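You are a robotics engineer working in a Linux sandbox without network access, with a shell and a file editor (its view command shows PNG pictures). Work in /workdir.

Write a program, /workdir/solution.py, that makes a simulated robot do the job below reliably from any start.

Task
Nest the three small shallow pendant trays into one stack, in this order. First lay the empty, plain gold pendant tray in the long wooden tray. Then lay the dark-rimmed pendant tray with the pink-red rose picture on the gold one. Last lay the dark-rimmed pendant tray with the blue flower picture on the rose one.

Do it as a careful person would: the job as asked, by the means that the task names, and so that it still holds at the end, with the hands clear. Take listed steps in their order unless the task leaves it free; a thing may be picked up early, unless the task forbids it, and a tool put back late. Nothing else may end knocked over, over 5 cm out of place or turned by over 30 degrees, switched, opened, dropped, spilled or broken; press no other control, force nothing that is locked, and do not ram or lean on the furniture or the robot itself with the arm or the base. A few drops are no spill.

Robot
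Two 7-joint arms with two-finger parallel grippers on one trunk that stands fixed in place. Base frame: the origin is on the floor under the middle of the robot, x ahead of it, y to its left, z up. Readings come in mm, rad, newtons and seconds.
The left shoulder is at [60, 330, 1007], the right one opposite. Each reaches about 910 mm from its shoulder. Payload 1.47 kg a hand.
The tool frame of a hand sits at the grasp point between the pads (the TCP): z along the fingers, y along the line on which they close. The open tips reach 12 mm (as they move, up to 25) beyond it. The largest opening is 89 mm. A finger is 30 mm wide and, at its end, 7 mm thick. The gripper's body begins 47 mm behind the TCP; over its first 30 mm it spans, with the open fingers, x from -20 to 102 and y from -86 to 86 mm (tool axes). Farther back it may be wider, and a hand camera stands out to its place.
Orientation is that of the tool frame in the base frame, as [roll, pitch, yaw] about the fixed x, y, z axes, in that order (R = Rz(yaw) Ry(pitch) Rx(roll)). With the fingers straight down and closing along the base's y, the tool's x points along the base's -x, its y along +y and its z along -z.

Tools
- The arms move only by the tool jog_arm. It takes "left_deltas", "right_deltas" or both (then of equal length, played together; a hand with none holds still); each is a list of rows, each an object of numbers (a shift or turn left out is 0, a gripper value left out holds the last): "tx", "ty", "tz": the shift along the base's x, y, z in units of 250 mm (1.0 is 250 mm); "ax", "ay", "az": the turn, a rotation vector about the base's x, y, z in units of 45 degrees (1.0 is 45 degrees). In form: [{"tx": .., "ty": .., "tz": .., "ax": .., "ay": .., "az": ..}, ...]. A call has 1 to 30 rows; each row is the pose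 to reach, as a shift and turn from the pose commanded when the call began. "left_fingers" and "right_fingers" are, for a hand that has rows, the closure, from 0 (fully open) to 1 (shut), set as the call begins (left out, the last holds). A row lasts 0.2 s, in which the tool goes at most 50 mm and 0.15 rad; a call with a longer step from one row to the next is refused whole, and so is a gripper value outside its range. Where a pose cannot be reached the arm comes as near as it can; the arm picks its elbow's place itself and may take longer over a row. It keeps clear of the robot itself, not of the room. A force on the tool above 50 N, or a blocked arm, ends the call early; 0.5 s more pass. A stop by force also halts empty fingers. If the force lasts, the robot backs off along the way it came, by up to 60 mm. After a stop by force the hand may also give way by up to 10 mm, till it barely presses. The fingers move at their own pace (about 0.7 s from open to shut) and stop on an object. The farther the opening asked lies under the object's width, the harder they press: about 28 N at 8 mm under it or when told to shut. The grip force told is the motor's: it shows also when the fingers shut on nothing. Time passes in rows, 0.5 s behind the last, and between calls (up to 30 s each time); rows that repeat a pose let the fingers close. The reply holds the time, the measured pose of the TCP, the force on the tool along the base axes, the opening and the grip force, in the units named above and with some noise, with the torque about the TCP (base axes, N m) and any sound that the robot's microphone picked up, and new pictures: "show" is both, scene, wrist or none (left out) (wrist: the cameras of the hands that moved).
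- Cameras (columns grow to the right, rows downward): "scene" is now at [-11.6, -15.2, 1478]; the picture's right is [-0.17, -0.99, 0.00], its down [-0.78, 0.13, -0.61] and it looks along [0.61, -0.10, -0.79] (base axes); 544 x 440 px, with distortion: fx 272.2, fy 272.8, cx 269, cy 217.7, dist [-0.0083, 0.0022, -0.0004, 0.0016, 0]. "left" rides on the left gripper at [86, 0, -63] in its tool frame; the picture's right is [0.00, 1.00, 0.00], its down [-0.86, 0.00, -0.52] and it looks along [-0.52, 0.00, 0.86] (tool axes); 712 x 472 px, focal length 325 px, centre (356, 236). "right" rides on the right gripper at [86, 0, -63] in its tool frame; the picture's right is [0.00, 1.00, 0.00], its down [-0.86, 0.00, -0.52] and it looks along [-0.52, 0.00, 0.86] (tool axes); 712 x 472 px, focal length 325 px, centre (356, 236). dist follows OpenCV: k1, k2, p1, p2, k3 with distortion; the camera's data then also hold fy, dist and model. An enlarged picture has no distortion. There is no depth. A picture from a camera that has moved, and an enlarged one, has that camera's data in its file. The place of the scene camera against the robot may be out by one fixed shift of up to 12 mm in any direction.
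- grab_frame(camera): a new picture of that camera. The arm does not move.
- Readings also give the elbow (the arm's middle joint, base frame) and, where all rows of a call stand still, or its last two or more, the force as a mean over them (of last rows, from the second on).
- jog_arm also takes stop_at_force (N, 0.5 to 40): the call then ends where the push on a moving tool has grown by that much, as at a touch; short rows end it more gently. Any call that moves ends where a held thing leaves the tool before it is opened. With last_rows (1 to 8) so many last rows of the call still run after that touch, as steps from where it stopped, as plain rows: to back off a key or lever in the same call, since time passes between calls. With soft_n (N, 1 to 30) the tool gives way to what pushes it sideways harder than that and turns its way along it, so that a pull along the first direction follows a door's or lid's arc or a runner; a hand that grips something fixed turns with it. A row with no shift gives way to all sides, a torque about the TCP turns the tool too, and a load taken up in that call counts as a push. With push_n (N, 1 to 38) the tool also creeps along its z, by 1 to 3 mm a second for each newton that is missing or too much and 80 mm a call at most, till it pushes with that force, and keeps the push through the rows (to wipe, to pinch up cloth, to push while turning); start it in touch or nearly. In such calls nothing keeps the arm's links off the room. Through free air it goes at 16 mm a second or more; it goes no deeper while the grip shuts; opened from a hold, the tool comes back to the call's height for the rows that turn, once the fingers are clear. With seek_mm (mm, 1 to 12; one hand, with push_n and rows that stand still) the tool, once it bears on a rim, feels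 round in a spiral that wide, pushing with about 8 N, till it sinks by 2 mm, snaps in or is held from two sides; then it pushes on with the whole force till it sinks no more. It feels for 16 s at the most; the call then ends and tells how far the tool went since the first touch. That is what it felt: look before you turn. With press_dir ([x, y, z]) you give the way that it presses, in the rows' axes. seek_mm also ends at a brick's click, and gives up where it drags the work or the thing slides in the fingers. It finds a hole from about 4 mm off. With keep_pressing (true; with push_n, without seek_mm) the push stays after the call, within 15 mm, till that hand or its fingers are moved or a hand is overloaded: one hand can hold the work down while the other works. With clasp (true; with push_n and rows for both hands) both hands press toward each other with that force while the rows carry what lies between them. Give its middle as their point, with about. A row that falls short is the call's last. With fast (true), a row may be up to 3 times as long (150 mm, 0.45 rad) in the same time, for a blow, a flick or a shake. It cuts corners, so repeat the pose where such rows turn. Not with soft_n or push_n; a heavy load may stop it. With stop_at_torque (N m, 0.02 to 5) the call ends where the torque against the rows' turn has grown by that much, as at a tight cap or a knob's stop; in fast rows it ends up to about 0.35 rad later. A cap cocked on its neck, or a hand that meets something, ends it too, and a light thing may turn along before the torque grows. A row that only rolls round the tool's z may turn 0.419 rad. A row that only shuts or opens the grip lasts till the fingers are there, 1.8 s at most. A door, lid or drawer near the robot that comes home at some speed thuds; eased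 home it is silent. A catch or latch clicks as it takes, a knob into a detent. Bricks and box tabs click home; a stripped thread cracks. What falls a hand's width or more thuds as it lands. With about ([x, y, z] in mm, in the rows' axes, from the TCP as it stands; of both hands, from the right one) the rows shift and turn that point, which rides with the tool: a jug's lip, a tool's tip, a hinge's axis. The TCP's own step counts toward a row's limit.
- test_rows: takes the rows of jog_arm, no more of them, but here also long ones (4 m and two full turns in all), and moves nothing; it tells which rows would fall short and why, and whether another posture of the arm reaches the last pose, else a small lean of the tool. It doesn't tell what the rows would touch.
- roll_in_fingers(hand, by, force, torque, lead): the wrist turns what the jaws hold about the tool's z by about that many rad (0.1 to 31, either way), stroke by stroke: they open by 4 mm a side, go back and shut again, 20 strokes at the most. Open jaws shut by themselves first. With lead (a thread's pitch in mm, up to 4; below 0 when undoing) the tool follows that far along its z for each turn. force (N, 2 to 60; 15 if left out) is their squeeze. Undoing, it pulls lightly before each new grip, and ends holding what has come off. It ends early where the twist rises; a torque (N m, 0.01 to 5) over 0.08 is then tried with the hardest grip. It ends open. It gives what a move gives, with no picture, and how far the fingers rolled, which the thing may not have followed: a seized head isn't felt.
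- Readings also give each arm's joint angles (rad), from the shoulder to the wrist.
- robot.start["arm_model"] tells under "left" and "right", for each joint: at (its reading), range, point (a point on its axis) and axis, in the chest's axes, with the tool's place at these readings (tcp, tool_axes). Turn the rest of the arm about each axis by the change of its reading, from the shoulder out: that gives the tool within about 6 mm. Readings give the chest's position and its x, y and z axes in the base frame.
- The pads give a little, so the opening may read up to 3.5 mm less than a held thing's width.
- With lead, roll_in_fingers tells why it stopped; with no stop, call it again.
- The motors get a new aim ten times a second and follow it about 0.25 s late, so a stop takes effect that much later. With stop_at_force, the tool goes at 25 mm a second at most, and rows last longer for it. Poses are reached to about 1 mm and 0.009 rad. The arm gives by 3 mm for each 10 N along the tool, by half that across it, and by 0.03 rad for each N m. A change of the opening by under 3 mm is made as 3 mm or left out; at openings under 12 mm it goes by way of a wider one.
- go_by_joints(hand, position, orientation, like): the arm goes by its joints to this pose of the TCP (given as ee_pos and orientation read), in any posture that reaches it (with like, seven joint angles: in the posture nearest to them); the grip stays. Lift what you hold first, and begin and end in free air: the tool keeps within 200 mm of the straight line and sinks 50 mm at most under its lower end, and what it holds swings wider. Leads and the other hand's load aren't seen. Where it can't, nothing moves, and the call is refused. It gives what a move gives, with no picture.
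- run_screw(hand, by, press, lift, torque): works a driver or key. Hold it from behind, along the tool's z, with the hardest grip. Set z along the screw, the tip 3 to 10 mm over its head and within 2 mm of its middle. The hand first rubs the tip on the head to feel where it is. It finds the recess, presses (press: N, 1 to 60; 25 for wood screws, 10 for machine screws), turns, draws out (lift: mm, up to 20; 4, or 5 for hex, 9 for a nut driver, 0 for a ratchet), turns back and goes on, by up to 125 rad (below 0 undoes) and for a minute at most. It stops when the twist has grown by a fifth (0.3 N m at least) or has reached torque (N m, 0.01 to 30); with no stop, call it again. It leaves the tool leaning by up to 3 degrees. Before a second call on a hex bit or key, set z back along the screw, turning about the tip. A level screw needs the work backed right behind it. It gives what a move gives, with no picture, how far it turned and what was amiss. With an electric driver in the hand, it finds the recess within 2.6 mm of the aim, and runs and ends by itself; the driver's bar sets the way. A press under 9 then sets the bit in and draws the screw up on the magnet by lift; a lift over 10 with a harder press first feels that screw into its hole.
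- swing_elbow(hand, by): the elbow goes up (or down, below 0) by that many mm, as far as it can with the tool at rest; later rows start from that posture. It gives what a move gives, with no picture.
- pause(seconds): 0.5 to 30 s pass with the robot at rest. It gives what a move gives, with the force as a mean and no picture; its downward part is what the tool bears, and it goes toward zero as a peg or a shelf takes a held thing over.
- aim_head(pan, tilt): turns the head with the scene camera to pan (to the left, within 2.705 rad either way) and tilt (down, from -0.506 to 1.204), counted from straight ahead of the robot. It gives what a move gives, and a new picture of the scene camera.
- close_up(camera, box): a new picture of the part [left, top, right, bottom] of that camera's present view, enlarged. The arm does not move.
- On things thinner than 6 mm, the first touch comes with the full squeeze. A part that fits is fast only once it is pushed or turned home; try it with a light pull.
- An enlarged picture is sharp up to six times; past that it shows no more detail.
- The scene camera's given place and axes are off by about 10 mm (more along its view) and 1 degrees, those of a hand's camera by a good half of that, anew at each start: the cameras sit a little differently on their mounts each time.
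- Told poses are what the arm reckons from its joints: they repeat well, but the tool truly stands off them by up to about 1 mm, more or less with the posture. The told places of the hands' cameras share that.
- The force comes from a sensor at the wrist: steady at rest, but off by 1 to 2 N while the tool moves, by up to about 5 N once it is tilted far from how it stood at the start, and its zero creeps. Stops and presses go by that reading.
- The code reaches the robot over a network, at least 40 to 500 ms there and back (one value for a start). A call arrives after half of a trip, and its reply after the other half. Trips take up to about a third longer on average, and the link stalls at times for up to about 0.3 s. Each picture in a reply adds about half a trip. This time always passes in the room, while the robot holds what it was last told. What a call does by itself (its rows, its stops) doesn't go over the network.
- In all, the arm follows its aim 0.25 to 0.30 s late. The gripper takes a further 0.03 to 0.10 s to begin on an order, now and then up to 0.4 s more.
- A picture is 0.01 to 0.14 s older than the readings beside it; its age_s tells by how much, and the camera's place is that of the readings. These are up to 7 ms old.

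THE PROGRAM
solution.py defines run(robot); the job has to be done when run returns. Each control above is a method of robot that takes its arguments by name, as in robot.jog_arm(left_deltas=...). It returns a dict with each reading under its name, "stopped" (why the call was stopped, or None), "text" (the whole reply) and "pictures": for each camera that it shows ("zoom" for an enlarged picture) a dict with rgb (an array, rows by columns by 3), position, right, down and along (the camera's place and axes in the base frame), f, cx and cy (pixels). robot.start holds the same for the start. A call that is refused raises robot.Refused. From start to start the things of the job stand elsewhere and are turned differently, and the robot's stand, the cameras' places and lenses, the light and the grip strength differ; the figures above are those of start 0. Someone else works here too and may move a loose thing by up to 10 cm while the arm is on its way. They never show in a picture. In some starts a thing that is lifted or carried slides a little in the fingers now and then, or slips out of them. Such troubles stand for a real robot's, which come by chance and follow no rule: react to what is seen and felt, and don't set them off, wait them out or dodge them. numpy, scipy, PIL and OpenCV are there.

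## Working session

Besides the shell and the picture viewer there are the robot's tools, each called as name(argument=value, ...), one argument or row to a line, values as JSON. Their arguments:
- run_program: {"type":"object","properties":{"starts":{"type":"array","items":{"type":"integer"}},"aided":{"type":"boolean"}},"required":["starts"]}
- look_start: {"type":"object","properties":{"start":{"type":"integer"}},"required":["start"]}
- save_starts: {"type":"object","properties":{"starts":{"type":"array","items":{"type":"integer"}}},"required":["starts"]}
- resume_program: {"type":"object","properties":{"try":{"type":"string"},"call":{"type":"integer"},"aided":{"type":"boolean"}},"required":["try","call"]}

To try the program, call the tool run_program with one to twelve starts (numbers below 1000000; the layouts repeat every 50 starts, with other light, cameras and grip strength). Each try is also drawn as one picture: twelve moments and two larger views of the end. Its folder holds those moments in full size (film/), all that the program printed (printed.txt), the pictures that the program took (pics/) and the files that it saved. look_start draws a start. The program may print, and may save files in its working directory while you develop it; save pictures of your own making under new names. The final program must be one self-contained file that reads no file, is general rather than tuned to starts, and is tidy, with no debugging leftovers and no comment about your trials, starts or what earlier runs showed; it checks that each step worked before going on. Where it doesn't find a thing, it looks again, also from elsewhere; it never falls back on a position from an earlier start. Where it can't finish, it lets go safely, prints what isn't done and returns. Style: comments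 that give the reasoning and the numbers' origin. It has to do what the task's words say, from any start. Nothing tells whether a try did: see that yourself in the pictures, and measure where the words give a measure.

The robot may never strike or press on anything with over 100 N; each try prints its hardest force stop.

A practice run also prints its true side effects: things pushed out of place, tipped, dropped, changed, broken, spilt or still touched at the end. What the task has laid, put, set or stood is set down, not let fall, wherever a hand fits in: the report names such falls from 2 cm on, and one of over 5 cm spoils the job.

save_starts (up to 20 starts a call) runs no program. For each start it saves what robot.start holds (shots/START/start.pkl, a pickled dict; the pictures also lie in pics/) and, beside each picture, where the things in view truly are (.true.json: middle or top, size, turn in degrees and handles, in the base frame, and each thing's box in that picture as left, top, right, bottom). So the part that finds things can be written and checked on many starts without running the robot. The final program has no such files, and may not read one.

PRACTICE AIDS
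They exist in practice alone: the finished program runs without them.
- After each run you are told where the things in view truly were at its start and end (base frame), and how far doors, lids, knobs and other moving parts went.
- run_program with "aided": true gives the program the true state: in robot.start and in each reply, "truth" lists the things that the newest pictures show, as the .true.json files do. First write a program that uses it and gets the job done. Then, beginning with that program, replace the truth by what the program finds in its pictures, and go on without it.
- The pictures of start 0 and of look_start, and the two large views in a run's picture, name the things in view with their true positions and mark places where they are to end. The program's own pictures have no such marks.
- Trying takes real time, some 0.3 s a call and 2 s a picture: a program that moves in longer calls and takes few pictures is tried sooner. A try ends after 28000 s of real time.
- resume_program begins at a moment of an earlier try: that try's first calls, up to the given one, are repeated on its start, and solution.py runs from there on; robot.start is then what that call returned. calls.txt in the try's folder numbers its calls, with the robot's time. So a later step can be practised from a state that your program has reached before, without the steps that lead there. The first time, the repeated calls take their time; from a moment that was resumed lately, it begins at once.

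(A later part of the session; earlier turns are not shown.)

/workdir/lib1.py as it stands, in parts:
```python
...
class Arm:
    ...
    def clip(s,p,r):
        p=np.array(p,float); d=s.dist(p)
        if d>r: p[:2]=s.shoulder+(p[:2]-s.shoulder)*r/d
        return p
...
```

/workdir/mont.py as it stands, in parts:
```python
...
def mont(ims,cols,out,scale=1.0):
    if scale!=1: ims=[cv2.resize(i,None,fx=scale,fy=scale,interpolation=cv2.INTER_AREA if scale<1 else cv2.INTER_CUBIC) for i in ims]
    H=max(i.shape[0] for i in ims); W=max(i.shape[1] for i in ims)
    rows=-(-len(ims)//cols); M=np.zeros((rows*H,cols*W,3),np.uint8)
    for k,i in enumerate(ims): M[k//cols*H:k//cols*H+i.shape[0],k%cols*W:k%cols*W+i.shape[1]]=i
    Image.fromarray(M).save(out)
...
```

run_program(
  starts=[2,3,4,8,10,14],
  aided=true,
)

```text
start 2: the program ran to its end; ended at 244 s after 132 calls; force stops 0; side effects: none; picture: runs/008_start2/film.png
truly, at the start (base frame, mm): empty pendant tray middle [562.0, -82.0, 761.0], turned 167.0 degrees; work tray top [703.0, 70.0, 764.0], turned -100.0 degrees; rose pendant middle [766.0, 389.0, 761.0], turned 40.0 degrees; bluebell pendant middle [729.0, -193.0, 761.0], turned -53.0 degrees; wooden work tray middle [703.0, 70.0, 767.0], turned -100.0 degrees
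truly, at the end (base frame, mm): empty pendant tray middle [684.0, 139.0, 765.0], turned -166.0 degrees; work tray top [703.0, 70.0, 764.0], turned -100.0 degrees; rose pendant middle [684.0, 147.0, 768.0], turned 17.0 degrees; bluebell pendant middle [726.0, 116.0, 765.0], turned 7.0 degrees
truly, parts that move: punch lever turns from -18 (shut) to 8 (open) degrees: -18 at the start, -18 to -18 on the way, -18 at the end; punch drawer slides from 0 (shut) to 135 (open) mm: 0 at the start, 0 to 0 on the way, 0 at the end; punch ram slides from -18 (shut) to 8 (open) mm: -17.6 at the start, -17.6 to -17.6 on the way, -17.6 at the end
-0.52  0.95  0.41  1.38 -0.17]  
== bluebell pendant 4 left [732.48747737 110.02981539] 707.5494960355651 683.6093120304897
l 223.3 [706.3 118.6 890. ] 40 0 err [-0.2  0.5 -0.9] [-0.1 -0.4  0.1] F [0.0, 0.2, 0.2] gap 88.7 0.0 q [ 0.4   0.83 -0.16  0.99  0.12  1.32 -2.49]  
[('empty', [684.0, 139.0, 765.0], -166.0, 0), ('rose ', [684.0, 147.0, 768.0], 17.0, 0), ('blueb', [732.0, 114.0, 765.0], 7.0, 0)]
l 228.3 [706.3 118.6 890. ] 180 0 err [-0.5  0.8 -1.1] [ 0.4 -0.1  0. ] F [0.2, 0.0, 0.3] gap 0.0 22.1 q [ 0.58  0.89 -0.52  0.96  0.4   1.38 -0.16]  
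l 229.6 [745.  105.9 813.1] 180 20 err [ 0.2  0.9 -0. ] [ 0.4 -0.   0. ] F [0.1, -0.4, 0.3] gap 0.0 22.2 q [ 0.7   0.82 -0.51  1.45  0.56  0.65 -0.32]  
[('empty', [684.0, 139.0, 765.0], -166.0, 0), ('rose ', [684.0, 147.0, 768.0], 17.0, 0), ('blueb', [732.0, 114.0, 765.0], 7.0, 0)]
l 230.8 [745.  105.9 776.1] 180 20 err [-1.4  2.1 -2.3] [0.4 0.2 0.1] F [-0.2, -0.1, -0.5] gap 0.0 23.1 q [ 0.68  0.87 -0.47  1.46  0.59  0.58 -0.34]  
l 232.2 [745.  105.9 771.8] 180 20 err [0. 1. 0.] [0.4 0.  0. ] F [0.1, -0.6, 0.2] gap 0.0 22.0 q [ 0.67  0.88 -0.46  1.45  0.59  0.58 -0.34] stopped in row 4 (left hand): the force on the tool changed by as much as was asked; the c 
l 233.8 [709.3 117.6 771.3] 180 20 err [-1.1  0.3 -0.6] [0.4 0.  0. ] F [0.0, -0.4, 0.2] gap 0.0 23.0 q [ 0.72  0.76 -0.46  1.66  0.6   0.48 -0.38]  
l 234.8 [709.3 117.6 816.3] 180 20 err [-0.1  0.8  1. ] [ 0.4 -0.1  0. ] F [0.0, -0.3, 0.0] gap 0.0 23.0 q [ 0.75  0.68 -0.51  1.66  0.54  0.56 -0.34]  
[('empty', [684.0, 139.0, 765.0], -166.0, 0), ('rose ', [684.0, 147.0, 768.0], 17.0, 0), ('blueb', [726.0, 116.0, 765.0], 7.0, 0)]
drag wanted [696.79871495 121.70358468] got (array([726.48747737, 112.02981539]), 97.0)
l 236.3 [706.3 118.6 890. ] 180 0 err [-0.3  1.3  0.7] [ 0.4 -0.1  0.1] F [-0.1, 0.2, 0.5] gap 0.0 22.6 q [ 0.58  0.89 -0.52  0.96  0.39  1.38 -0.16]  
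l 237.1 [706.3 118.6 890. ] 180 0 err [-0.5  0.9  0. ] [ 0.3 -0.1  0.1] F [0.1, 0.0, 0.2] gap 0.0 22.7 q [ 0.57  0.89 -0.52  0.96  0.39  1.38 -0.16]  
l 241.6 [330. 620. 995.] 40 0 err [ 0.3 -0.   0.8] [-0.  -0.3 -0. ] F [0.1, 0.0, 0.3] gap 88.7 0.0 q [ 0.36 -0.56 -0.96  2.15 -0.45  1.35 -2.04]  
r 242.4 [ 330. -620.  995.] 40 0 err [-0.  -0.5 -0.3] [-0.1 -0.2  0.1] F [0.1, 0.1, -0.4] gap 88.7 0.0 q [-0.71 -0.28 -0.1   2.18 -0.03  1.24  2.47]  
r 243.3 [ 330. -620.  995.] 40 0 err [-0.  -0.5 -0.3] [-0.1 -0.2  0.1] F [0.1, 0.1, -0.4] gap 88.7 0.1 q [-0.71 -0.28 -0.1   2.18 -0.03  1.24  2.47]

start 3: the program ran to its end; ended at 180 s after 97 calls; force stops 0; side effects: none; picture: runs/008_start3/film.png
truly, at the start (base frame, mm): empty pendant tray middle [740.0, -309.0, 761.0], turned -172.0 degrees; work tray top [680.0, -72.0, 764.0], turned -84.0 degrees; rose pendant middle [716.0, 113.0, 761.0], turned 93.0 degrees; bluebell pendant middle [538.0, -422.0, 761.0], turned -72.0 degrees; wooden work tray middle [680.0, -72.0, 767.0], turned -84.0 degrees
truly, at the end (base frame, mm): empty pendant tray middle [681.0, -43.0, 765.0], turned -116.0 degrees; work tray top [680.0, -72.0, 764.0], turned -84.0 degrees; rose pendant middle [673.0, -40.0, 768.0], turned 73.0 degrees; bluebell pendant middle [677.0, -39.0, 771.0], turned -15.0 degrees
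truly, parts that move: heat tool switch slides from 0 (shut) to 10 (open) mm: 0 at the start, 0 to 0 on the way, 0 at the end; punch lever turns from -18 (shut) to 8 (open) degrees: -18 at the start, -18 to -18 on the way, -18 at the end; punch drawer slides from 0 (shut) to 135 (open) mm: 0 at the start, 0 to 0 on the way, 0 at the end; punch ram slides from -18 (shut) to 8 (open) mm: -17.6 at the start, -17.6 to -17.6 on the way, -17.6 at the end
nd): the force on the tool changed by as much as was asked; the  
[('empty', [681.0, -43.0, 765.0], -116.0, 0), ('rose ', [673.0, -40.0, 768.0], 73.0, 0), ('blueb', [538.0, -422.0, 761.0], -72.0, 0)]
r 155.5 [ 534.2 -423.2  758.8] 20 0 err [0.7 0.5 1.3] [ 0.1 -0.1  0.2] F [-0.7, 0.5, 2.6] gap 31.5 23.4 q [-2.1  -1.35  1.62  2.08  1.4   1.42  1.97]  
r 157.2 [ 534.2 -423.2  785. ] 20 0 err [-0.5  0.1 -0.1] [0.  0.  0.3] F [-0.2, -0.2, -0.2] gap 31.5 23.5 q [-2.09 -1.32  1.57  2.07  1.35  1.45  1.97]  
r 161.6 [688.7 -16.8 785. ] 40 0 err [-0.1 -0.2 -0.4] [0.1 0.2 0.2] F [-0.1, -0.1, -0.2] gap 31.5 23.4 q [-2.24 -1.41  1.75  0.83  1.33  1.55  2.08]  
[('empty', [681.0, -43.0, 765.0], -116.0, 0), ('rose ', [673.0, -40.0, 768.0], 73.0, 0), ('blueb', [689.0, -13.0, 786.0], -14.0, 0)]
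r 163.7 [676.9 -42.2 785. ] 40 0 err [-0.2 -0.   0.4] [0.2 0.1 0.5] F [0.0, -0.1, -0.1] gap 31.5 23.0 q [-2.13 -1.38  1.74  1.05  1.32  1.53  1.98]  
r 165.0 [676.9 -42.2 775. ] 40 0 err [-0.2  0.2 -0.5] [0.2 0.2 0.5] F [0.0, 0.1, 0.0] gap 31.5 23.1 q [-2.13 -1.4   1.75  1.05  1.33  1.51  1.98]  
r 167.0 [676.9 -42.2 770. ] 40 0 err [ 0.3 -0.1  0. ] [0.2 0.1 0.5] F [0.0, -0.1, 0.7] gap 31.5 23.3 q [-2.13 -1.4   1.75  1.05  1.34  1.5   1.98] stopped in row 6 (right hand): the force on the tool changed by as much as was asked; the  
r 168.2 [676.9 -42.2 770. ] 40 0 err [ 0.3 -0.1 -0.1] [0.2 0.1 0.5] F [0.0, -0.1, 0.2] gap 44.4 0.0 q [-2.13 -1.4   1.75  1.05  1.34  1.5   1.98]  
r 169.6 [676.9 -42.2 812. ] 40 0 err [ 0.1  0.1 -0.1] [0.2 0.1 0.5] F [0.1, 0.1, 0.0] gap 44.4 0.0 q [-2.14 -1.34  1.72  1.02  1.3   1.57  2.  ]  
[('empty', [681.0, -43.0, 765.0], -116.0, 0), ('rose ', [673.0, -40.0, 768.0], 73.0, 0), ('blueb', [677.0, -39.0, 771.0], -15.0, 0)]
r 171.4 [676.9 -42.2 880. ] 40 0 err [0.1 0.7 0.4] [ 0.3 -0.1  0.3] F [0.1, 0.3, -0.2] gap 88.9 0.0 q [-2.19 -1.25  1.69  0.92  1.25  1.67  2.04]  
l 173.2 [330. 620. 995.] 40 0 err [-0.5  0.1 -0.1] [-0.2  0.2  0.1] F [0.2, -0.2, 0.1] gap 88.5 0.2 q [-0.78 -0.27 -0.04  2.17 -0.01  1.25 -2.43]  
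l 174.2 [330. 620. 995.] 40 0 err [-0.4  0.  -0.1] [-0.2  0.2  0.1] F [0.1, -0.3, 0.1] gap 88.5 0.0 q [-0.78 -0.27 -0.04  2.17 -0.01  1.25 -2.43]  
r 175.3 [676.9 -42.2 880. ] 40 0 err [ 0.2  0.5 -0.1] [ 0.3 -0.1  0.3] F [0.0, 0.1, 0.1] gap 88.9 0.1 q [-2.19 -1.25  1.69  0.92  1.25  1.67  2.04]  
r 179.5 [ 330. -620.  995.] 40 0 err [ 0.  -0.2  0.1] [ 0.1 -0.2  0.3] F [-0.1, 0.5, 0.1] gap 88.9 0.0 q [-2.37 -0.94  1.07  2.1   0.79  1.61  1.75]

start 4: the program ran to its end; ended at 146 s after 93 calls; force stops 0; side effects: none; picture: runs/008_start4/film.png
truly, at the start (base frame, mm): empty pendant tray middle [599.0, -156.0, 761.0], turned 95.0 degrees; work tray top [669.0, 77.0, 764.0], turned -83.0 degrees; rose pendant middle [671.0, 490.0, 761.0], turned 97.0 degrees; bluebell pendant middle [524.0, -68.0, 761.0], turned 63.0 degrees; wooden work tray middle [669.0, 77.0, 767.0], turned -83.0 degrees; navy backing disc middle [812.0, -41.0, 761.0], turned -90.0 degrees; ochre-inked charm middle [811.0, 97.0, 764.0], turned -52.0 degrees; flat glue brush middle [808.0, -235.0, 764.0], turned 73.0 degrees
truly, at the end (base frame, mm): empty pendant tray middle [670.0, 35.0, 765.0], turned 115.0 degrees; work tray top [669.0, 77.0, 764.0], turned -83.0 degrees; rose pendant middle [679.0, 39.0, 768.0], turned -64.0 degrees; bluebell pendant middle [670.0, 36.0, 771.0], turned 98.0 degrees
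truly, parts that move: heat tool switch slides from 0 (shut) to 10 (open) mm: 0 at the start, 0 to 0 on the way, 0 at the end; punch drawer slides from 0 (shut) to 135 (open) mm: 0 at the start, 0 to 0 on the way, 0 at the end; punch lever turns from -18 (shut) to 8 (open) degrees: -18 at the start, -18 to -18 on the way, -18 at the end; punch ram slides from -18 (shut) to 8 (open) mm: -17.6 at the start, -17.6 to -17.6 on the way, -17.6 at the end
ce on the tool changed by as much as was asked; the c 
[('empty', [670.0, 35.0, 765.0], 115.0, 0), ('rose ', [679.0, 39.0, 768.0], -64.0, 0), ('blueb', [524.0, -68.0, 761.0], 63.0, 0)]
l 126.0 [527.6 -69.8 759.3] 20 0 err [ 0.6 -0.5  1.2] [ 0.  -0.1 -0.2] F [-0.3, -0.6, 2.2] gap 31.7 22.9 q [ 0.22  0.82  0.64  1.55 -0.57  0.96 -2.47]  
l 127.5 [527.6 -69.8 785. ] 20 0 err [ 0.2  0.5 -0.5] [ 0.2 -0.1 -0.2] F [0.2, 0.1, -0.4] gap 31.7 22.5 q [ 0.2   0.78  0.66  1.55 -0.55  1.   -2.48]  
l 130.1 [701.   44.3 785. ] 40 0 err [ 0.5 -0.1 -0.4] [ 0.  -0.2 -0.1] F [-0.3, 0.2, -0.5] gap 31.7 23.0 q [ 0.2   1.09  0.47  0.9  -0.44  1.23 -2.28]  
[('empty', [670.0, 35.0, 765.0], 115.0, 0), ('rose ', [679.0, 39.0, 768.0], -64.0, 0), ('blueb', [697.0, 43.0, 786.0], 99.0, 0)]
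l 131.8 [673.9  37.3 785. ] 40 0 err [ 0.5  0.5 -0.5] [ 0.3  0.1 -0. ] F [0.2, 0.3, -0.7] gap 31.7 22.5 q [ 0.17  0.98  0.49  1.1  -0.44  1.16 -2.24]  
l 132.8 [673.9  37.3 775. ] 40 0 err [ 0.3  0.2 -1. ] [ 0.3  0.2 -0. ] F [-0.2, -0.1, -0.1] gap 31.7 23.1 q [ 0.17  1.    0.48  1.11 -0.45  1.14 -2.24]  
l 134.5 [673.9  37.3 770.3] 40 0 err [0.6 0.1 0. ] [ 0.2  0.2 -0. ] F [0.2, 0.0, 0.6] gap 31.7 23.2 q [ 0.17  1.    0.48  1.11 -0.45  1.13 -2.24] stopped in row 5 (left hand): the force on the tool changed by as much as was asked; the c 
l 135.6 [673.9  37.3 770.3] 40 0 err [ 0.5  0.1 -0.1] [ 0.2  0.2 -0. ] F [0.1, 0.0, 0.1] gap 44.5 0.0 q [ 0.17  1.    0.48  1.11 -0.45  1.13 -2.24]  
l 136.9 [673.9  37.3 812. ] 40 0 err [ 0.1  0.4 -0.1] [ 0.2  0.2 -0. ] F [-0.1, 0.2, -0.7] gap 44.5 0.1 q [ 0.17  0.95  0.5   1.08 -0.43  1.21 -2.25]  
[('empty', [670.0, 35.0, 765.0], 115.0, 0), ('rose ', [679.0, 39.0, 768.0], -64.0, 0), ('blueb', [670.0, 36.0, 771.0], 98.0, 0)]
l 138.3 [673.9  37.3 880. ] 40 0 err [ 0.1  0.1 -1.2] [ 0.3  0.1 -0. ] F [0.2, 0.1, -0.9] gap 88.8 0.0 q [ 0.19  0.9   0.51  0.97 -0.4   1.36 -2.27]  
l 139.2 [673.9  37.3 880. ] 40 0 err [ 0.4  0.1 -0.1] [ 0.3 -0.   0. ] F [-0.1, 0.3, -0.3] gap 88.8 0.1 q [ 0.19  0.9   0.51  0.97 -0.4   1.36 -2.27]  
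l 143.9 [330. 620. 995.] 40 0 err [ 0.5 -0.6 -0.4] [-0.1 -0.  -0. ] F [0.1, 0.0, -0.3] gap 88.8 0.1 q [-0.84 -0.27  0.02  2.17  0.01  1.24 -2.45]  
r 144.8 [ 330. -620.  995.] 40 0 err [-0.2 -0.  -0.3] [-0.  -0.1  0. ] F [-0.2, 0.5, 0.2] gap 88.3 0.1 q [-2.82  0.52  2.2   2.15 -0.43  1.34  2.82]  
r 145.7 [ 330. -620.  995.] 40 0 err [-0.2 -0.  -0.3] [-0.  -0.1  0. ] F [-0.2, 0.5, 0.2] gap 88.3 0.1 q [-2.82  0.52  2.2   2.15 -0.43  1.34  2.82]

start 8: the program ran to its end; ended at 108 s after 75 calls; force stops 0; side effects: none; picture: runs/008_start8/film.png
truly, at the start (base frame, mm): empty pendant tray middle [652.0, -338.0, 761.0], turned -49.0 degrees; work tray top [600.0, -29.0, 764.0], turned -4.0 degrees; rose pendant middle [560.0, 308.0, 761.0], turned 109.0 degrees; bluebell pendant middle [569.0, -232.0, 761.0], turned 104.0 degrees; wooden work tray middle [600.0, -29.0, 767.0], turned -4.0 degrees; ochre-inked charm middle [811.0, 47.0, 764.0], turned -52.0 degrees
truly, at the end (base frame, mm): empty pendant tray middle [601.0, -25.0, 765.0], turned -10.0 degrees; work tray top [600.0, -29.0, 764.0], turned -4.0 degrees; rose pendant middle [596.0, -30.0, 768.0], turned 99.0 degrees; bluebell pendant middle [605.0, -31.0, 771.0], turned -112.0 degrees
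truly, parts that move: heat tool switch slides from 0 (shut) to 10 (open) mm: 0 at the start, 0 to 0 on the way, 0 at the end; punch drawer slides from 0 (shut) to 135 (open) mm: 0 at the start, 0 to 0 on the way, 0 at the end; punch lever turns from -18 (shut) to 8 (open) degrees: -18 at the start, -18 to -18 on the way, -18 at the end; punch ram slides from -18 (shut) to 8 (open) mm: -17.6 at the start, -17.6 to -17.6 on the way, -17.6 at the end
  0.72  2.   -0.54  0.77  0.12]  
r 81.4 [ 572.9 -231.   785. ] 194 0 err [-0.5 -0.2 -0.2] [-0.1  0.1  0.2] F [0.0, 0.2, 0.1] gap 31.1 22.7 q [-0.51  0.52  0.76  2.   -0.49  0.82  0.09]  
r 86.2 [627.5 -34.3 785. ] 320 0 err [-0.  -0.4 -0.3] [-0.2  0.   0.3] F [-0.3, -0.4, -0.2] gap 31.1 22.4 q [-0.16  1.04  1.02  1.37 -0.9   1.22 -2.  ]  
[('empty', [601.0, -25.0, 765.0], -10.0, 0), ('rose ', [596.0, -30.0, 768.0], 99.0, 0), ('blueb', [632.0, -37.0, 786.0], -114.0, 0)]
r 87.6 [600. -29. 785.] 320 0 err [-0.5 -0.3 -0.1] [-0.2 -0.1 -0.1] F [0.3, -0.4, 0.2] gap 31.1 22.1 q [-0.21  0.99  1.04  1.5  -0.9   1.18 -1.96]  
r 88.6 [600. -29. 775.] 320 0 err [-0.5 -0.  -0.1] [-0.1 -0.1  0.1] F [-0.2, 0.0, 0.0] gap 31.1 22.3 q [-0.2   1.01  1.02  1.5  -0.91  1.16 -1.96]  
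r 90.2 [600.  -29.  769.9] 320 0 err [ 0.4 -0.1  0. ] [-0.2 -0.1  0.1] F [-0.2, 0.0, 0.5] gap 31.1 22.0 q [-0.21  1.03  1.04  1.5  -0.94  1.17 -1.95] stopped in row 5 (right hand): the force on the tool changed by as much as was asked; the  
r 91.2 [600.  -29.  769.9] 320 0 err [ 0.4 -0.2  0. ] [-0.2 -0.1  0.1] F [-0.2, -0.1, 0.2] gap 45.5 0.1 q [-0.21  1.03  1.04  1.5  -0.94  1.17 -1.95]  
r 92.5 [600. -29. 812.] 320 0 err [ 0.3 -0.4  0.3] [-0.2 -0.1 -0.1] F [-0.3, -0.1, 0.3] gap 45.5 0.2 q [-0.22  0.97  1.08  1.48 -0.88  1.23 -1.97]  
[('empty', [601.0, -25.0, 765.0], -10.0, 0), ('rose ', [596.0, -30.0, 768.0], 99.0, 0), ('blueb', [605.0, -31.0, 771.0], -112.0, 0)]
r 93.7 [600. -29. 880.] 320 0 err [ 0.  -0.2  0.4] [-0.1 -0.1  0.1] F [0.3, 0.1, 0.4] gap 88.4 0.0 q [-0.22  0.88  1.13  1.41 -0.8   1.35 -2.02]  
l 94.6 [330. 620. 995.] 40 0 err [ 0.2  0.2 -0.4] [ 0.1 -0.4 -0.2] F [0.0, 0.0, -0.1] gap 88.7 0.1 q [-0.68 -0.28 -0.13  2.18 -0.03  1.24 -2.42]  
l 95.4 [330. 620. 995.] 40 0 err [ 0.2  0.2 -0.4] [ 0.1 -0.4 -0.2] F [0.2, -0.1, 0.1] gap 88.7 0.0 q [-0.68 -0.28 -0.13  2.18 -0.03  1.24 -2.42]  
r 96.2 [600. -29. 880.] 320 0 err [-0.3 -0.   0. ] [-0.1 -0.1  0.2] F [0.0, -0.2, 0.1] gap 88.4 0.1 q [-0.22  0.88  1.13  1.41 -0.8   1.35 -2.02]  
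r 101.6 [ 472.9 -307.1  934.1] 188 0 err [-0.8 -0.1 -0.3] [-0.  -0.1 -0.1] F [-0.1, -0.1, 0.1] gap 88.4 0.0 q [-1.14 -0.41  1.08  2.24  0.4   1.13 -0.47]  
r 107.0 [ 345.9 -585.2  988.2] 56 0 err [-0.4  0.2 -0. ] [ 0.  -0.2  0.1] F [-0.2, -0.1, 0.1] gap 88.4 0.0 q [-2.05 -0.75  1.    2.19  0.62  1.45  1.6 ]  
r 108.2 [ 330. -620.  995.] 40 0 err [-0.2  0.5  0.4] [-0.1 -0.2  0.1] F [0.1, -0.3, 0.4] gap 88.4 0.1 q [-2.22 -0.76  1.05  2.13  0.65  1.48  1.87]

start 10: the program ran to its end; ended at 147 s after 101 calls; force stops 0; side effects: none; picture: runs/008_start10/film.png
truly, at the start (base frame, mm): empty pendant tray middle [506.0, -107.0, 761.0], turned -71.0 degrees; work tray top [627.0, 158.0, 764.0], turned -73.0 degrees; rose pendant middle [611.0, 390.0, 761.0], turned -102.0 degrees; bluebell pendant middle [702.0, -241.0, 761.0], turned 109.0 degrees; wooden work tray middle [627.0, 158.0, 767.0], turned -73.0 degrees
truly, at the end (base frame, mm): empty pendant tray middle [651.0, 93.0, 765.0], turned -61.0 degrees; work tray top [627.0, 158.0, 764.0], turned -73.0 degrees; rose pendant middle [649.0, 87.0, 768.0], turned -150.0 degrees; bluebell pendant middle [648.0, 87.0, 771.0], turned -163.0 degrees
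truly, parts that move: punch lever turns from -18 (shut) to 8 (open) degrees: -18 at the start, -18 to -18 on the way, -18 at the end; punch ram slides from -18 (shut) to 8 (open) mm: -17.6 at the start, -17.6 to -17.6 on the way, -17.6 at the end; punch drawer slides from 0 (shut) to 135 (open) mm: 0 at the start, 0 to 0 on the way, 0 at the end
0, 0)]
l 124.8 [ 580.4 -120.8  759. ] 284 0 err [ 0.5 -0.   1.3] [ 0.2 -0.1  0.2] F [0.2, -0.4, 2.6] gap 31.3 23.9 q [ 1.06  1.1  -0.66  1.03  0.62  1.18  1.56]  
l 126.2 [ 580.4 -120.8  785. ] 284 0 err [-0.6  0.2  0. ] [ 0.3 -0.   0.2] F [-0.5, -0.1, -0.6] gap 31.3 23.8 q [ 1.06  1.06 -0.66  1.03  0.6   1.23  1.57]  
l 128.6 [660.6  66.3 785. ] 320 0 err [-0.7  0.4 -0.3] [-0.   0.1 -0.1] F [-0.8, -0.1, -0.5] gap 31.3 24.3 q [ 0.93  1.   -0.84  1.28  0.75  1.18  2.08]  
[('empty', [651.0, 93.0, 765.0], -61.0, 0), ('rose ', [649.0, 87.0, 768.0], -150.0, 0), ('blueb', [661.0, 63.0, 786.0], -165.0, 0)]
l 130.0 [647.5  91.1 785. ] 320 0 err [-0.8 -0.8 -0.1] [-0.1  0.  -0.4] F [-0.5, -0.5, -0.6] gap 31.3 23.9 q [ 0.98  0.94 -0.86  1.42  0.75  1.12  2.04]  
l 131.1 [647.5  91.1 775. ] 320 0 err [-0.8  0.2 -0.1] [-0.   0.1  0.2] F [-0.2, 0.1, -0.1] gap 31.3 24.1 q [ 0.97  0.95 -0.85  1.43  0.76  1.11  2.05]  
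l 132.8 [647.5  91.1 769.8] 320 0 err [-0.4 -0.1  0. ] [-0.   0.1  0.2] F [-0.2, 0.3, 0.1] gap 31.3 24.0 q [ 0.97  0.96 -0.84  1.43  0.76  1.1   2.04] stopped in row 6 (left hand): the force on the tool changed by as much as was asked; the c 
l 133.8 [647.5  91.1 769.8] 320 0 err [-0.4 -0.1 -0.1] [-0.   0.1  0.2] F [-0.3, 0.3, -0.1] gap 45.6 0.0 q [ 0.97  0.96 -0.84  1.43  0.76  1.1   2.04]  
l 135.0 [647.5  91.1 812. ] 320 0 err [-0.6  0.3  0.2] [-0.1  0.   0.2] F [-0.5, -0.1, -0.5] gap 45.6 0.1 q [ 0.98  0.9  -0.88  1.41  0.71  1.17  2.07]  
[('empty', [651.0, 93.0, 765.0], -61.0, 0), ('rose ', [649.0, 87.0, 768.0], -150.0, 0), ('blueb', [648.0, 87.0, 771.0], -163.0, 0)]
l 136.2 [647.5  91.1 880. ] 320 0 err [-0.6  1.   0.6] [-0.  -0.2  0.2] F [-0.8, 0.0, 0.1] gap 88.7 0.1 q [ 0.98  0.81 -0.91  1.34  0.64  1.29  2.11]  
l 137.0 [647.5  91.1 880. ] 320 0 err [-0.6  0.5  0.4] [-0.1 -0.1  0.1] F [-0.1, 0.0, -0.2] gap 88.7 0.3 q [ 0.97  0.81 -0.91  1.33  0.64  1.29  2.11]  
l 142.4 [401.7 500.6 969. ] 103 0 err [-0.7 -0.2  0.4] [-0.1 -0.4  0.1] F [-0.5, -0.1, -0.1] gap 88.7 0.0 q [ 0.87 -0.79 -1.03  2.24 -0.66  1.41 -0.76]  
l 144.4 [330. 620. 995.] 40 0 err [ 0.1 -0.5  0.2] [-0.1 -0.3  0.1] F [-0.2, 0.1, -0.2] gap 88.7 0.0 q [ 0.8  -1.06 -1.05  2.09 -0.87  1.7  -1.68]  
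r 146.0 [ 330. -620.  995.] 40 0 err [ 0.2 -0.1  0.5] [0.  0.1 0.1] F [0.0, 0.2, -0.1] gap 88.7 0.1 q [-0.74 -0.27 -0.07  2.17 -0.02  1.25  2.46]  
r 146.8 [ 330. -620.  995.] 40 0 err [0.2 0.  0.5] [0.  0.1 0.1] F [0.0, 0.1, -0.1] gap 88.7 0.0 q [-0.74 -0.27 -0.07  2.17 -0.02  1.25  2.46]

start 14: the program ran to its end; ended at 426 s after 268 calls; force stops 0; side effects: none; picture: runs/008_start14/film.png
truly, at the start (base frame, mm): empty pendant tray middle [606.0, -24.0, 761.0], turned 140.0 degrees; work tray top [739.0, 61.0, 764.0], turned -87.0 degrees; rose pendant middle [644.0, 180.0, 761.0], turned 5.0 degrees; bluebell pendant middle [603.0, -195.0, 761.0], turned 19.0 degrees; wooden work tray middle [739.0, 61.0, 767.0], turned -87.0 degrees; ochre-inked charm middle [911.0, 96.0, 764.0], turned -52.0 degrees; punch lever middle [973.0, 435.0, 870.0], turned to -18.0 degrees (shut -18.0, open 8.0)
truly, at the end (base frame, mm): empty pendant tray middle [579.0, -124.0, 761.0], turned 170.0 degrees; work tray top [739.0, 61.0, 764.0], turned -87.0 degrees; rose pendant middle [644.0, 180.0, 761.0], turned 5.0 degrees; bluebell pendant middle [576.0, -118.0, 764.0], turned 64.0 degrees
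truly, parts that move: punch lever turns from -18 (shut) to 8 (open) degrees: -18 at the start, -18 to -18 on the way, -18 at the end; punch drawer slides from 0 (shut) to 135 (open) mm: 0 at the start, 0 to 0 on the way, 0 at the end; punch ram slides from -18 (shut) to 8 (open) mm: -17.6 at the start, -17.6 to -17.6 on the way, -17.6 at the end
   0.96 -1.94]  
r 401.6 [ 579.5 -119.9  785. ] 320 0 err [ 0.6 -0.   0.4] [-0.3 -0.2  0.2] F [0.2, 0.1, 0.1] gap 31.6 23.1 q [-0.42  0.76  0.97  1.8  -0.76  0.99 -1.97]  
r 402.7 [ 606.6 -128.7  785. ] 320 0 err [ 0.1 -0.4 -0.1] [-0.3 -0.1  0.1] F [0.0, 0.0, 0.2] gap 31.6 23.1 q [-0.39  0.81  0.93  1.7  -0.75  1.03 -1.99]  
[('empty', [579.0, -124.0, 761.0], 170.0, 0), ('rose ', [644.0, 180.0, 761.0], 5.0, 0), ('blueb', [603.0, -127.0, 789.0], 62.0, 5)]
r 404.1 [ 580. -120.  785.] 320 0 err [-0.3  0.1  0.2] [-0.4 -0.1  0.2] F [0.3, -0.2, 0.1] gap 31.6 23.4 q [-0.42  0.76  0.96  1.8  -0.75  0.99 -1.97]  
r 405.2 [ 580. -120.  769.] 320 0 err [-0.2  0.6 -0.5] [-0.4 -0.1  0.3] F [0.0, 0.0, 0.3] gap 31.6 23.1 q [-0.4   0.79  0.93  1.8  -0.78  0.96 -1.96]  
r 407.2 [ 580.  -120.   762.2] 320 0 err [0.5 0.2 0. ] [-0.4 -0.1  0.2] F [-0.1, 0.0, 0.7] gap 31.6 23.4 q [-0.39  0.8   0.92  1.8  -0.78  0.95 -1.96] stopped in row 7 (right hand): the force on the tool changed by as much as was asked; the  
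r 408.3 [ 580.  -120.   762.2] 320 0 err [0.5 0.2 0. ] [-0.4 -0.1  0.2] F [0.0, -0.2, 0.2] gap 45.2 0.0 q [-0.39  0.8   0.92  1.8  -0.78  0.95 -1.96]  
r 409.7 [ 580. -120.  812.] 320 0 err [ 0.1  0.6 -0.1] [-0.4 -0.1  0.2] F [0.3, -0.1, 0.1] gap 45.2 0.0 q [-0.43  0.72  0.99  1.79 -0.7   1.03 -2.  ]  
[('empty', [579.0, -124.0, 761.0], 170.0, 0), ('rose ', [644.0, 180.0, 761.0], 5.0, 0), ('blueb', [576.0, -118.0, 764.0], 64.0, 0)]
r 411.0 [ 580. -120.  880.] 320 0 err [ 0.6 -0.4  0.4] [-0.4 -0.2  0.2] F [0.1, -0.3, -0.2] gap 88.8 0.1 q [-0.48  0.62  1.07  1.72 -0.6   1.16 -2.06]  
l 411.8 [330. 620. 995.] 40 0 err [-0.5 -0.6  0.1] [-0.1 -0.1 -0.2] F [-0.1, 0.0, -0.3] gap 88.8 0.0 q [ 0.05 -0.4  -0.74  2.17 -0.27  1.28 -2.2 ]  
l 412.7 [330. 620. 995.] 40 0 err [-0.5 -0.6  0.1] [-0.1 -0.1 -0.2] F [0.3, 0.1, -0.2] gap 88.8 0.0 q [ 0.05 -0.4  -0.74  2.17 -0.27  1.28 -2.2 ]  
r 413.5 [ 580. -120.  880.] 320 0 err [0.8 0.2 0. ] [-0.4 -0.1  0.2] F [0.2, -0.1, 0.0] gap 88.8 0.1 q [-0.47  0.62  1.07  1.72 -0.6   1.16 -2.06]  
r 419.0 [ 460.  -360.   935.2] 186 0 err [ 0.2  0.5 -0.1] [0.2 0.  0.2] F [0.1, -0.5, -0.1] gap 88.8 0.1 q [-1.07 -0.37  0.91  2.28  0.32  1.12 -0.37]  
r 424.4 [ 340.  -600.   990.4] 51 0 err [ 1.2 -0.3  0. ] [-0.3 -0.3  0.1] F [0.5, 0.0, 0.4] gap 88.8 0.1 q [-1.98 -0.62  0.97  2.18  0.52  1.37  1.79]  
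r 425.5 [ 330. -620.  995.] 40 0 err [ 0.4 -0.2 -0.1] [-0.2 -0.2  0.3] F [0.3, -0.4, -0.2] gap 88.8 0.0 q [-2.07 -0.61  1.    2.15  0.52  1.38  1.99]
```

```bash
cd /workdir; for d in runs/007_* runs/008_*; do echo $d picks $(grep -c "\.*gap 3[012]\.[0-9] .*" $d/printed.txt) LOST $(grep -c LOST $d/printed.txt) MISSED $(grep -c MISSED $d/printed.txt); done; for d in runs/007_start1 runs/008_start2 runs/008_start14; do grep -B4 -A0 LOST $d/printed.txt | sed 's/stopped in row \([0-9]*\)/ROW\1/; s/ q \[[^]]*\]//; s/ err.* F/ F/' | cut -c1-170 | head -20; done; grep -h "ROW\|stopped" runs/007_start15/printed.txt | grep -v "force on the tool changed" | sed 's/.*stopped/stopped/' | head -3; python3 - <<'E'
import pickle
L=pickle.load(open('/workdir/runs/007_start15/log.pkl','rb'))
for t,r,k in L:
    if t=='sight' and r['stopped']: print(r['stopped']); print(r['text'][-500:]); break
E
```

```text
runs/007_start1 picks 34 LOST 2 MISSED 0
runs/007_start15 picks 20 LOST 4 MISSED 0
runs/008_start10 picks 24 LOST 0 MISSED 0
runs/008_start14 picks 54 LOST 0 MISSED 5
runs/008_start2 picks 20 LOST 1 MISSED 0
runs/008_start3 picks 24 LOST 0 MISSED 0
runs/008_start4 picks 24 LOST 0 MISSED 0
runs/008_start8 picks 18 LOST 0 MISSED 0
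r 22.5 [ 716.2 -263.9  758.9] 62 0 F [-0.2, 0.5, 2.8] gap 31.2 16.8  
r 23.9 [ 716.2 -263.9  785. ] 62 0 F [0.1, 0.2, 0.1] gap 31.2 16.2  
r 25.9 [ 627.  -141.7  785. ] 46 0 F [0.1, -0.1, -0.1] gap 22.4 0.1 ROW7 (right hand): the held thing left the tool; the commanded pose is now the 
[('empty', [653.0, -167.0, 761.0], -14.0, 0), ('rose ', [600.0, 420.0, 761.0], -161.0, 0), ('blueb', [629.0, -319.0, 761.0], -154.0, 0)]
LOST
--
l 75.1 [ 578.8 -120.8  758. ] 304 0 F [-0.3, 0.3, 3.3] gap 31.7 16.8  
l 76.5 [ 578.8 -120.8  785. ] 304 0 F [-0.1, 0.0, -0.2] gap 31.7 15.9  
l 80.3 [656.9 200.7 785. ] 320 0 F [-0.1, -0.2, 0.0] gap 20.3 0.1 ROW14 (left hand): the held thing left the tool; the commanded pose is now the 
[('empty', [658.0, 205.0, 765.0], 26.0, 0), ('rose ', [600.0, 420.0, 761.0], -161.0, 0), ('blueb', [629.0, -319.0, 761.0], -154.0, 0)]
LOST
l 168.0 [ 580.5 -120.7  759. ] 300 0 F [-0.4, 0.2, 2.6] gap 31.3 24.9  
l 170.3 [ 580.5 -120.7  785. ] 300 0 F [0.0, -0.1, -0.1] gap 31.3 24.8  
l 173.3 [728.5 105.4 785. ] 320 0 F [0.1, 0.0, 0.0] gap 21.5 0.0 ROW11 (left hand): the held thing left the tool; the commanded pose is now the 
[('empty', [715.0, 126.0, 765.0], -159.0, 0), ('rose ', [713.0, 134.0, 768.0], 22.0, 0), ('blueb', [734.0, 114.0, 770.0], 10.0, 12)]
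LOST
stopped in row 7 (right hand): the held thing left the tool; the commanded pose is now the 
stopped in row 4 (right hand): the held thing left the tool; the commanded pose is now the 
stopped in row 6 (right hand): the held thing left the tool; the commanded pose is now the 
stopped in row 7 (right hand): the held thing left the tool; the commanded pose is now the measured one
1, -0.1, -0.1]
right_moment: [0.03, -0.01, 0.02]
right_finger_gap: 18.7
right_grip_force: 0.1
right_joint angles: [-0.155, 1.079, 0.822, 1.103, -0.75, 1.244, -0.552]
right_elbow: [338.1, -334.9, 1114.0]
right joints allow a turn about the tool's z of: [3.84, -2.618]
chest position: [0.2, 0.1, 1006.7]
chest axes: [[1.0, 0.0, 0.0], [0.0, 1.0, 0.0], [0.0, 0.0, 1.0]]
head pan, tilt: [0.002, 0.749]
stopped in row 7 (right hand): the held thing left the tool; the commanded pose is now the measured one
```

```bash
cd /workdir; cat > data.py <<'E'
import pickle,glob,numpy as np
RUNS=sorted(glob.glob('/workdir/runs/007_*')+glob.glob('/workdir/runs/008_*'))
def load(d): return pickle.load(open(d+'/log.pkl','rb'))
def pic(r):
    p=r['pictures']; return p.get('zoom') or p.get('left') or p.get('right') or p['scene']
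def dish(t):
    a=np.radians(t['yaw']); return np.array([*(np.array(t['centre'][:2])-4*np.array([-np.sin(a),np.cos(a)])),t['foot_top_z'][1]])
E
python3 - <<'E'
from data import *; from mont import mont
import cv2
ims=[]
for d in RUNS:
    L=load(d)
    row=[]
    for tag,n in [('lowz','empty pendant tray'),('lowz','rose pendant'),('lowz','bluebell pendant'),('sightz','rose pendant'),('placedz','bluebell pendant')]:
        c=[pic(r)['rgb'] for t,r,k in L if t==tag and k.get('name')==n]
        im=c[-1] if c else np.zeros((10,10,3),np.uint8)
        s=min(260/im.shape[1],190/im.shape[0]); row.append(cv2.resize(im,None,fx=s,fy=s,interpolation=cv2.INTER_AREA))
    ims+=row
mont(ims,5,'v/a.png')
E
```

```text
(no output)
```

View /workdir/v/a.png

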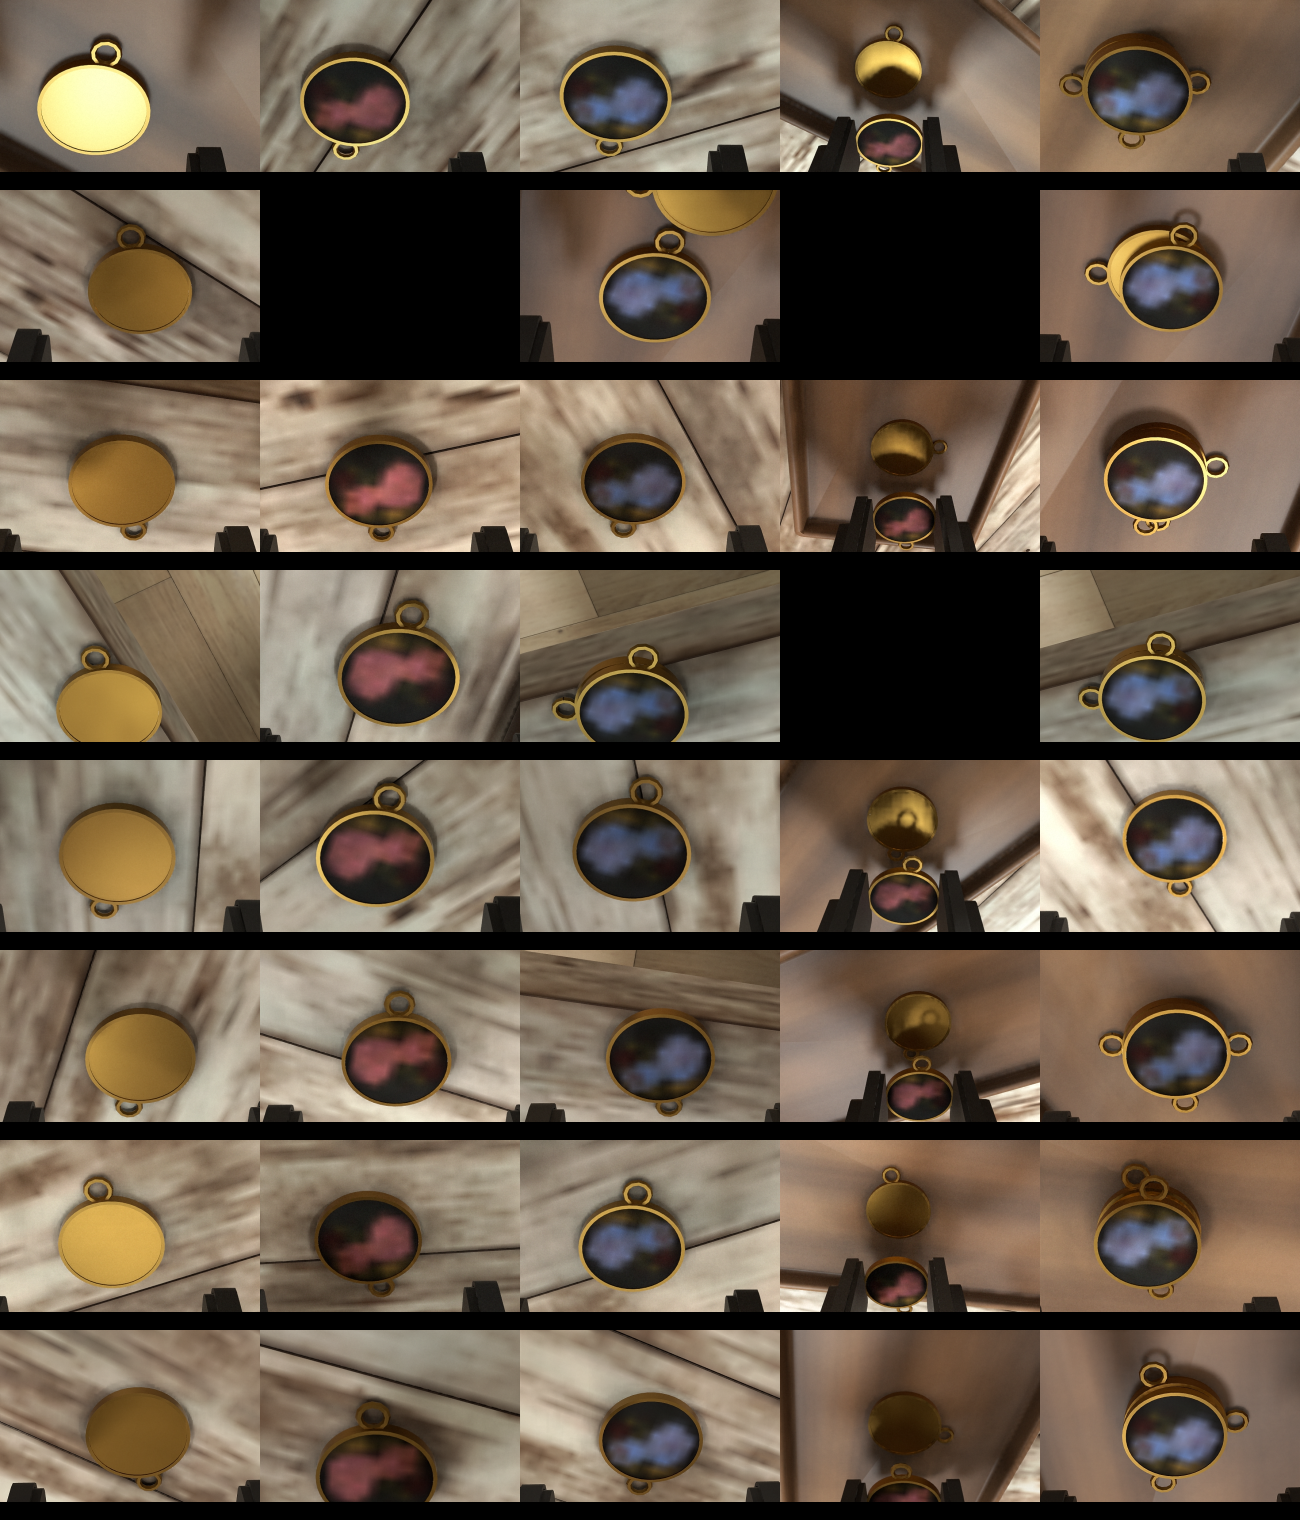

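```bash
cd /workdir; cat > vis0.py <<'E'
import numpy as np, cv2
def project(pic,P):
    d=np.asarray(P,float)-pic['position']; z=np.maximum(d@pic['along'],1e-3)
    return np.stack([pic['cx']+pic['f']*(d@pic['right'])/z,pic['cy']+pic.get('fy',pic['f'])*(d@pic['down'])/z],-1)
def sample(pic,P,img=None):
    uv=project(pic,P).astype(np.float32)-0.5
    img=pic['rgb'].astype(np.float32) if img is None else img
    h,w=img.shape[:2]
    seen=(uv[...,0]>=0)&(uv[...,0]<=w-1)&(uv[...,1]>=0)&(uv[...,1]<=h-1)
    return cv2.remap(img,uv[...,0],uv[...,1],cv2.INTER_LINEAR,borderMode=cv2.BORDER_REPLICATE),seen
def plan(pics,x0,x1,y0,y1,z,res=1.0):
    X,Y=np.meshgrid(np.arange(x0,x1,res),np.arange(y0,y1,res),indexing='ij')
    P=np.stack([X,Y,np.full_like(X,z)],-1)
    out=np.zeros(X.shape+(3,),np.float32); S=np.zeros(X.shape,bool)
    for p in pics:
        im,s=sample(p,P); out[s&~S]=im[s&~S]; S|=s
    return out,S
def uv(im,off=8):
    L=np.log(im+off); return L[...,1]-L[...,2], L[...,0]-L[...,1]
E
python3 - <<'E'
from data import *; from mont import mont; from vis0 import *
ims=[]
for d in RUNS:
    L=load(d)
    T=[pic(r) for t,r,k in L if t=='tile']
    print([ (p['rgb'].shape,p['f']) for p in T])
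    im,S=plan([T[1],T[0],T[2]],420.,1000,-720,720,762)
    u,v=uv(cv2.GaussianBlur(im,(0,0),1))
    f=np.stack([np.clip((v-0.1)/0.4,0,1),np.clip((u-v)/0.6,0,1),np.clip(-u/0.3,0,1)],-1)*255
    ims+=[im[::-1,::-1].astype(np.uint8),f[::-1,::-1].astype(np.uint8)]
mont(ims[:10],2,'v/a.png',0.55)
E
```

```text
[((442, 544, 3), 721.0), ((442, 544, 3), 817.3), ((442, 544, 3), 729.0)]
[((442, 544, 3), 724.4), ((442, 544, 3), 816.2), ((442, 544, 3), 728.6)]
[((442, 544, 3), 721.5), ((442, 544, 3), 823.5), ((442, 544, 3), 729.4)]
[((442, 544, 3), 721.6), ((442, 544, 3), 819.2), ((442, 544, 3), 729.7)]
[((442, 544, 3), 722.1), ((442, 544, 3), 818.0), ((442, 544, 3), 730.2)]
[((442, 544, 3), 723.2), ((442, 544, 3), 820.7), ((442, 544, 3), 727.4)]
[((442, 544, 3), 720.2), ((442, 544, 3), 819.1), ((442, 544, 3), 728.2)]
[((442, 544, 3), 719.7), ((442, 544, 3), 816.4), ((442, 544, 3), 732.2)]
```

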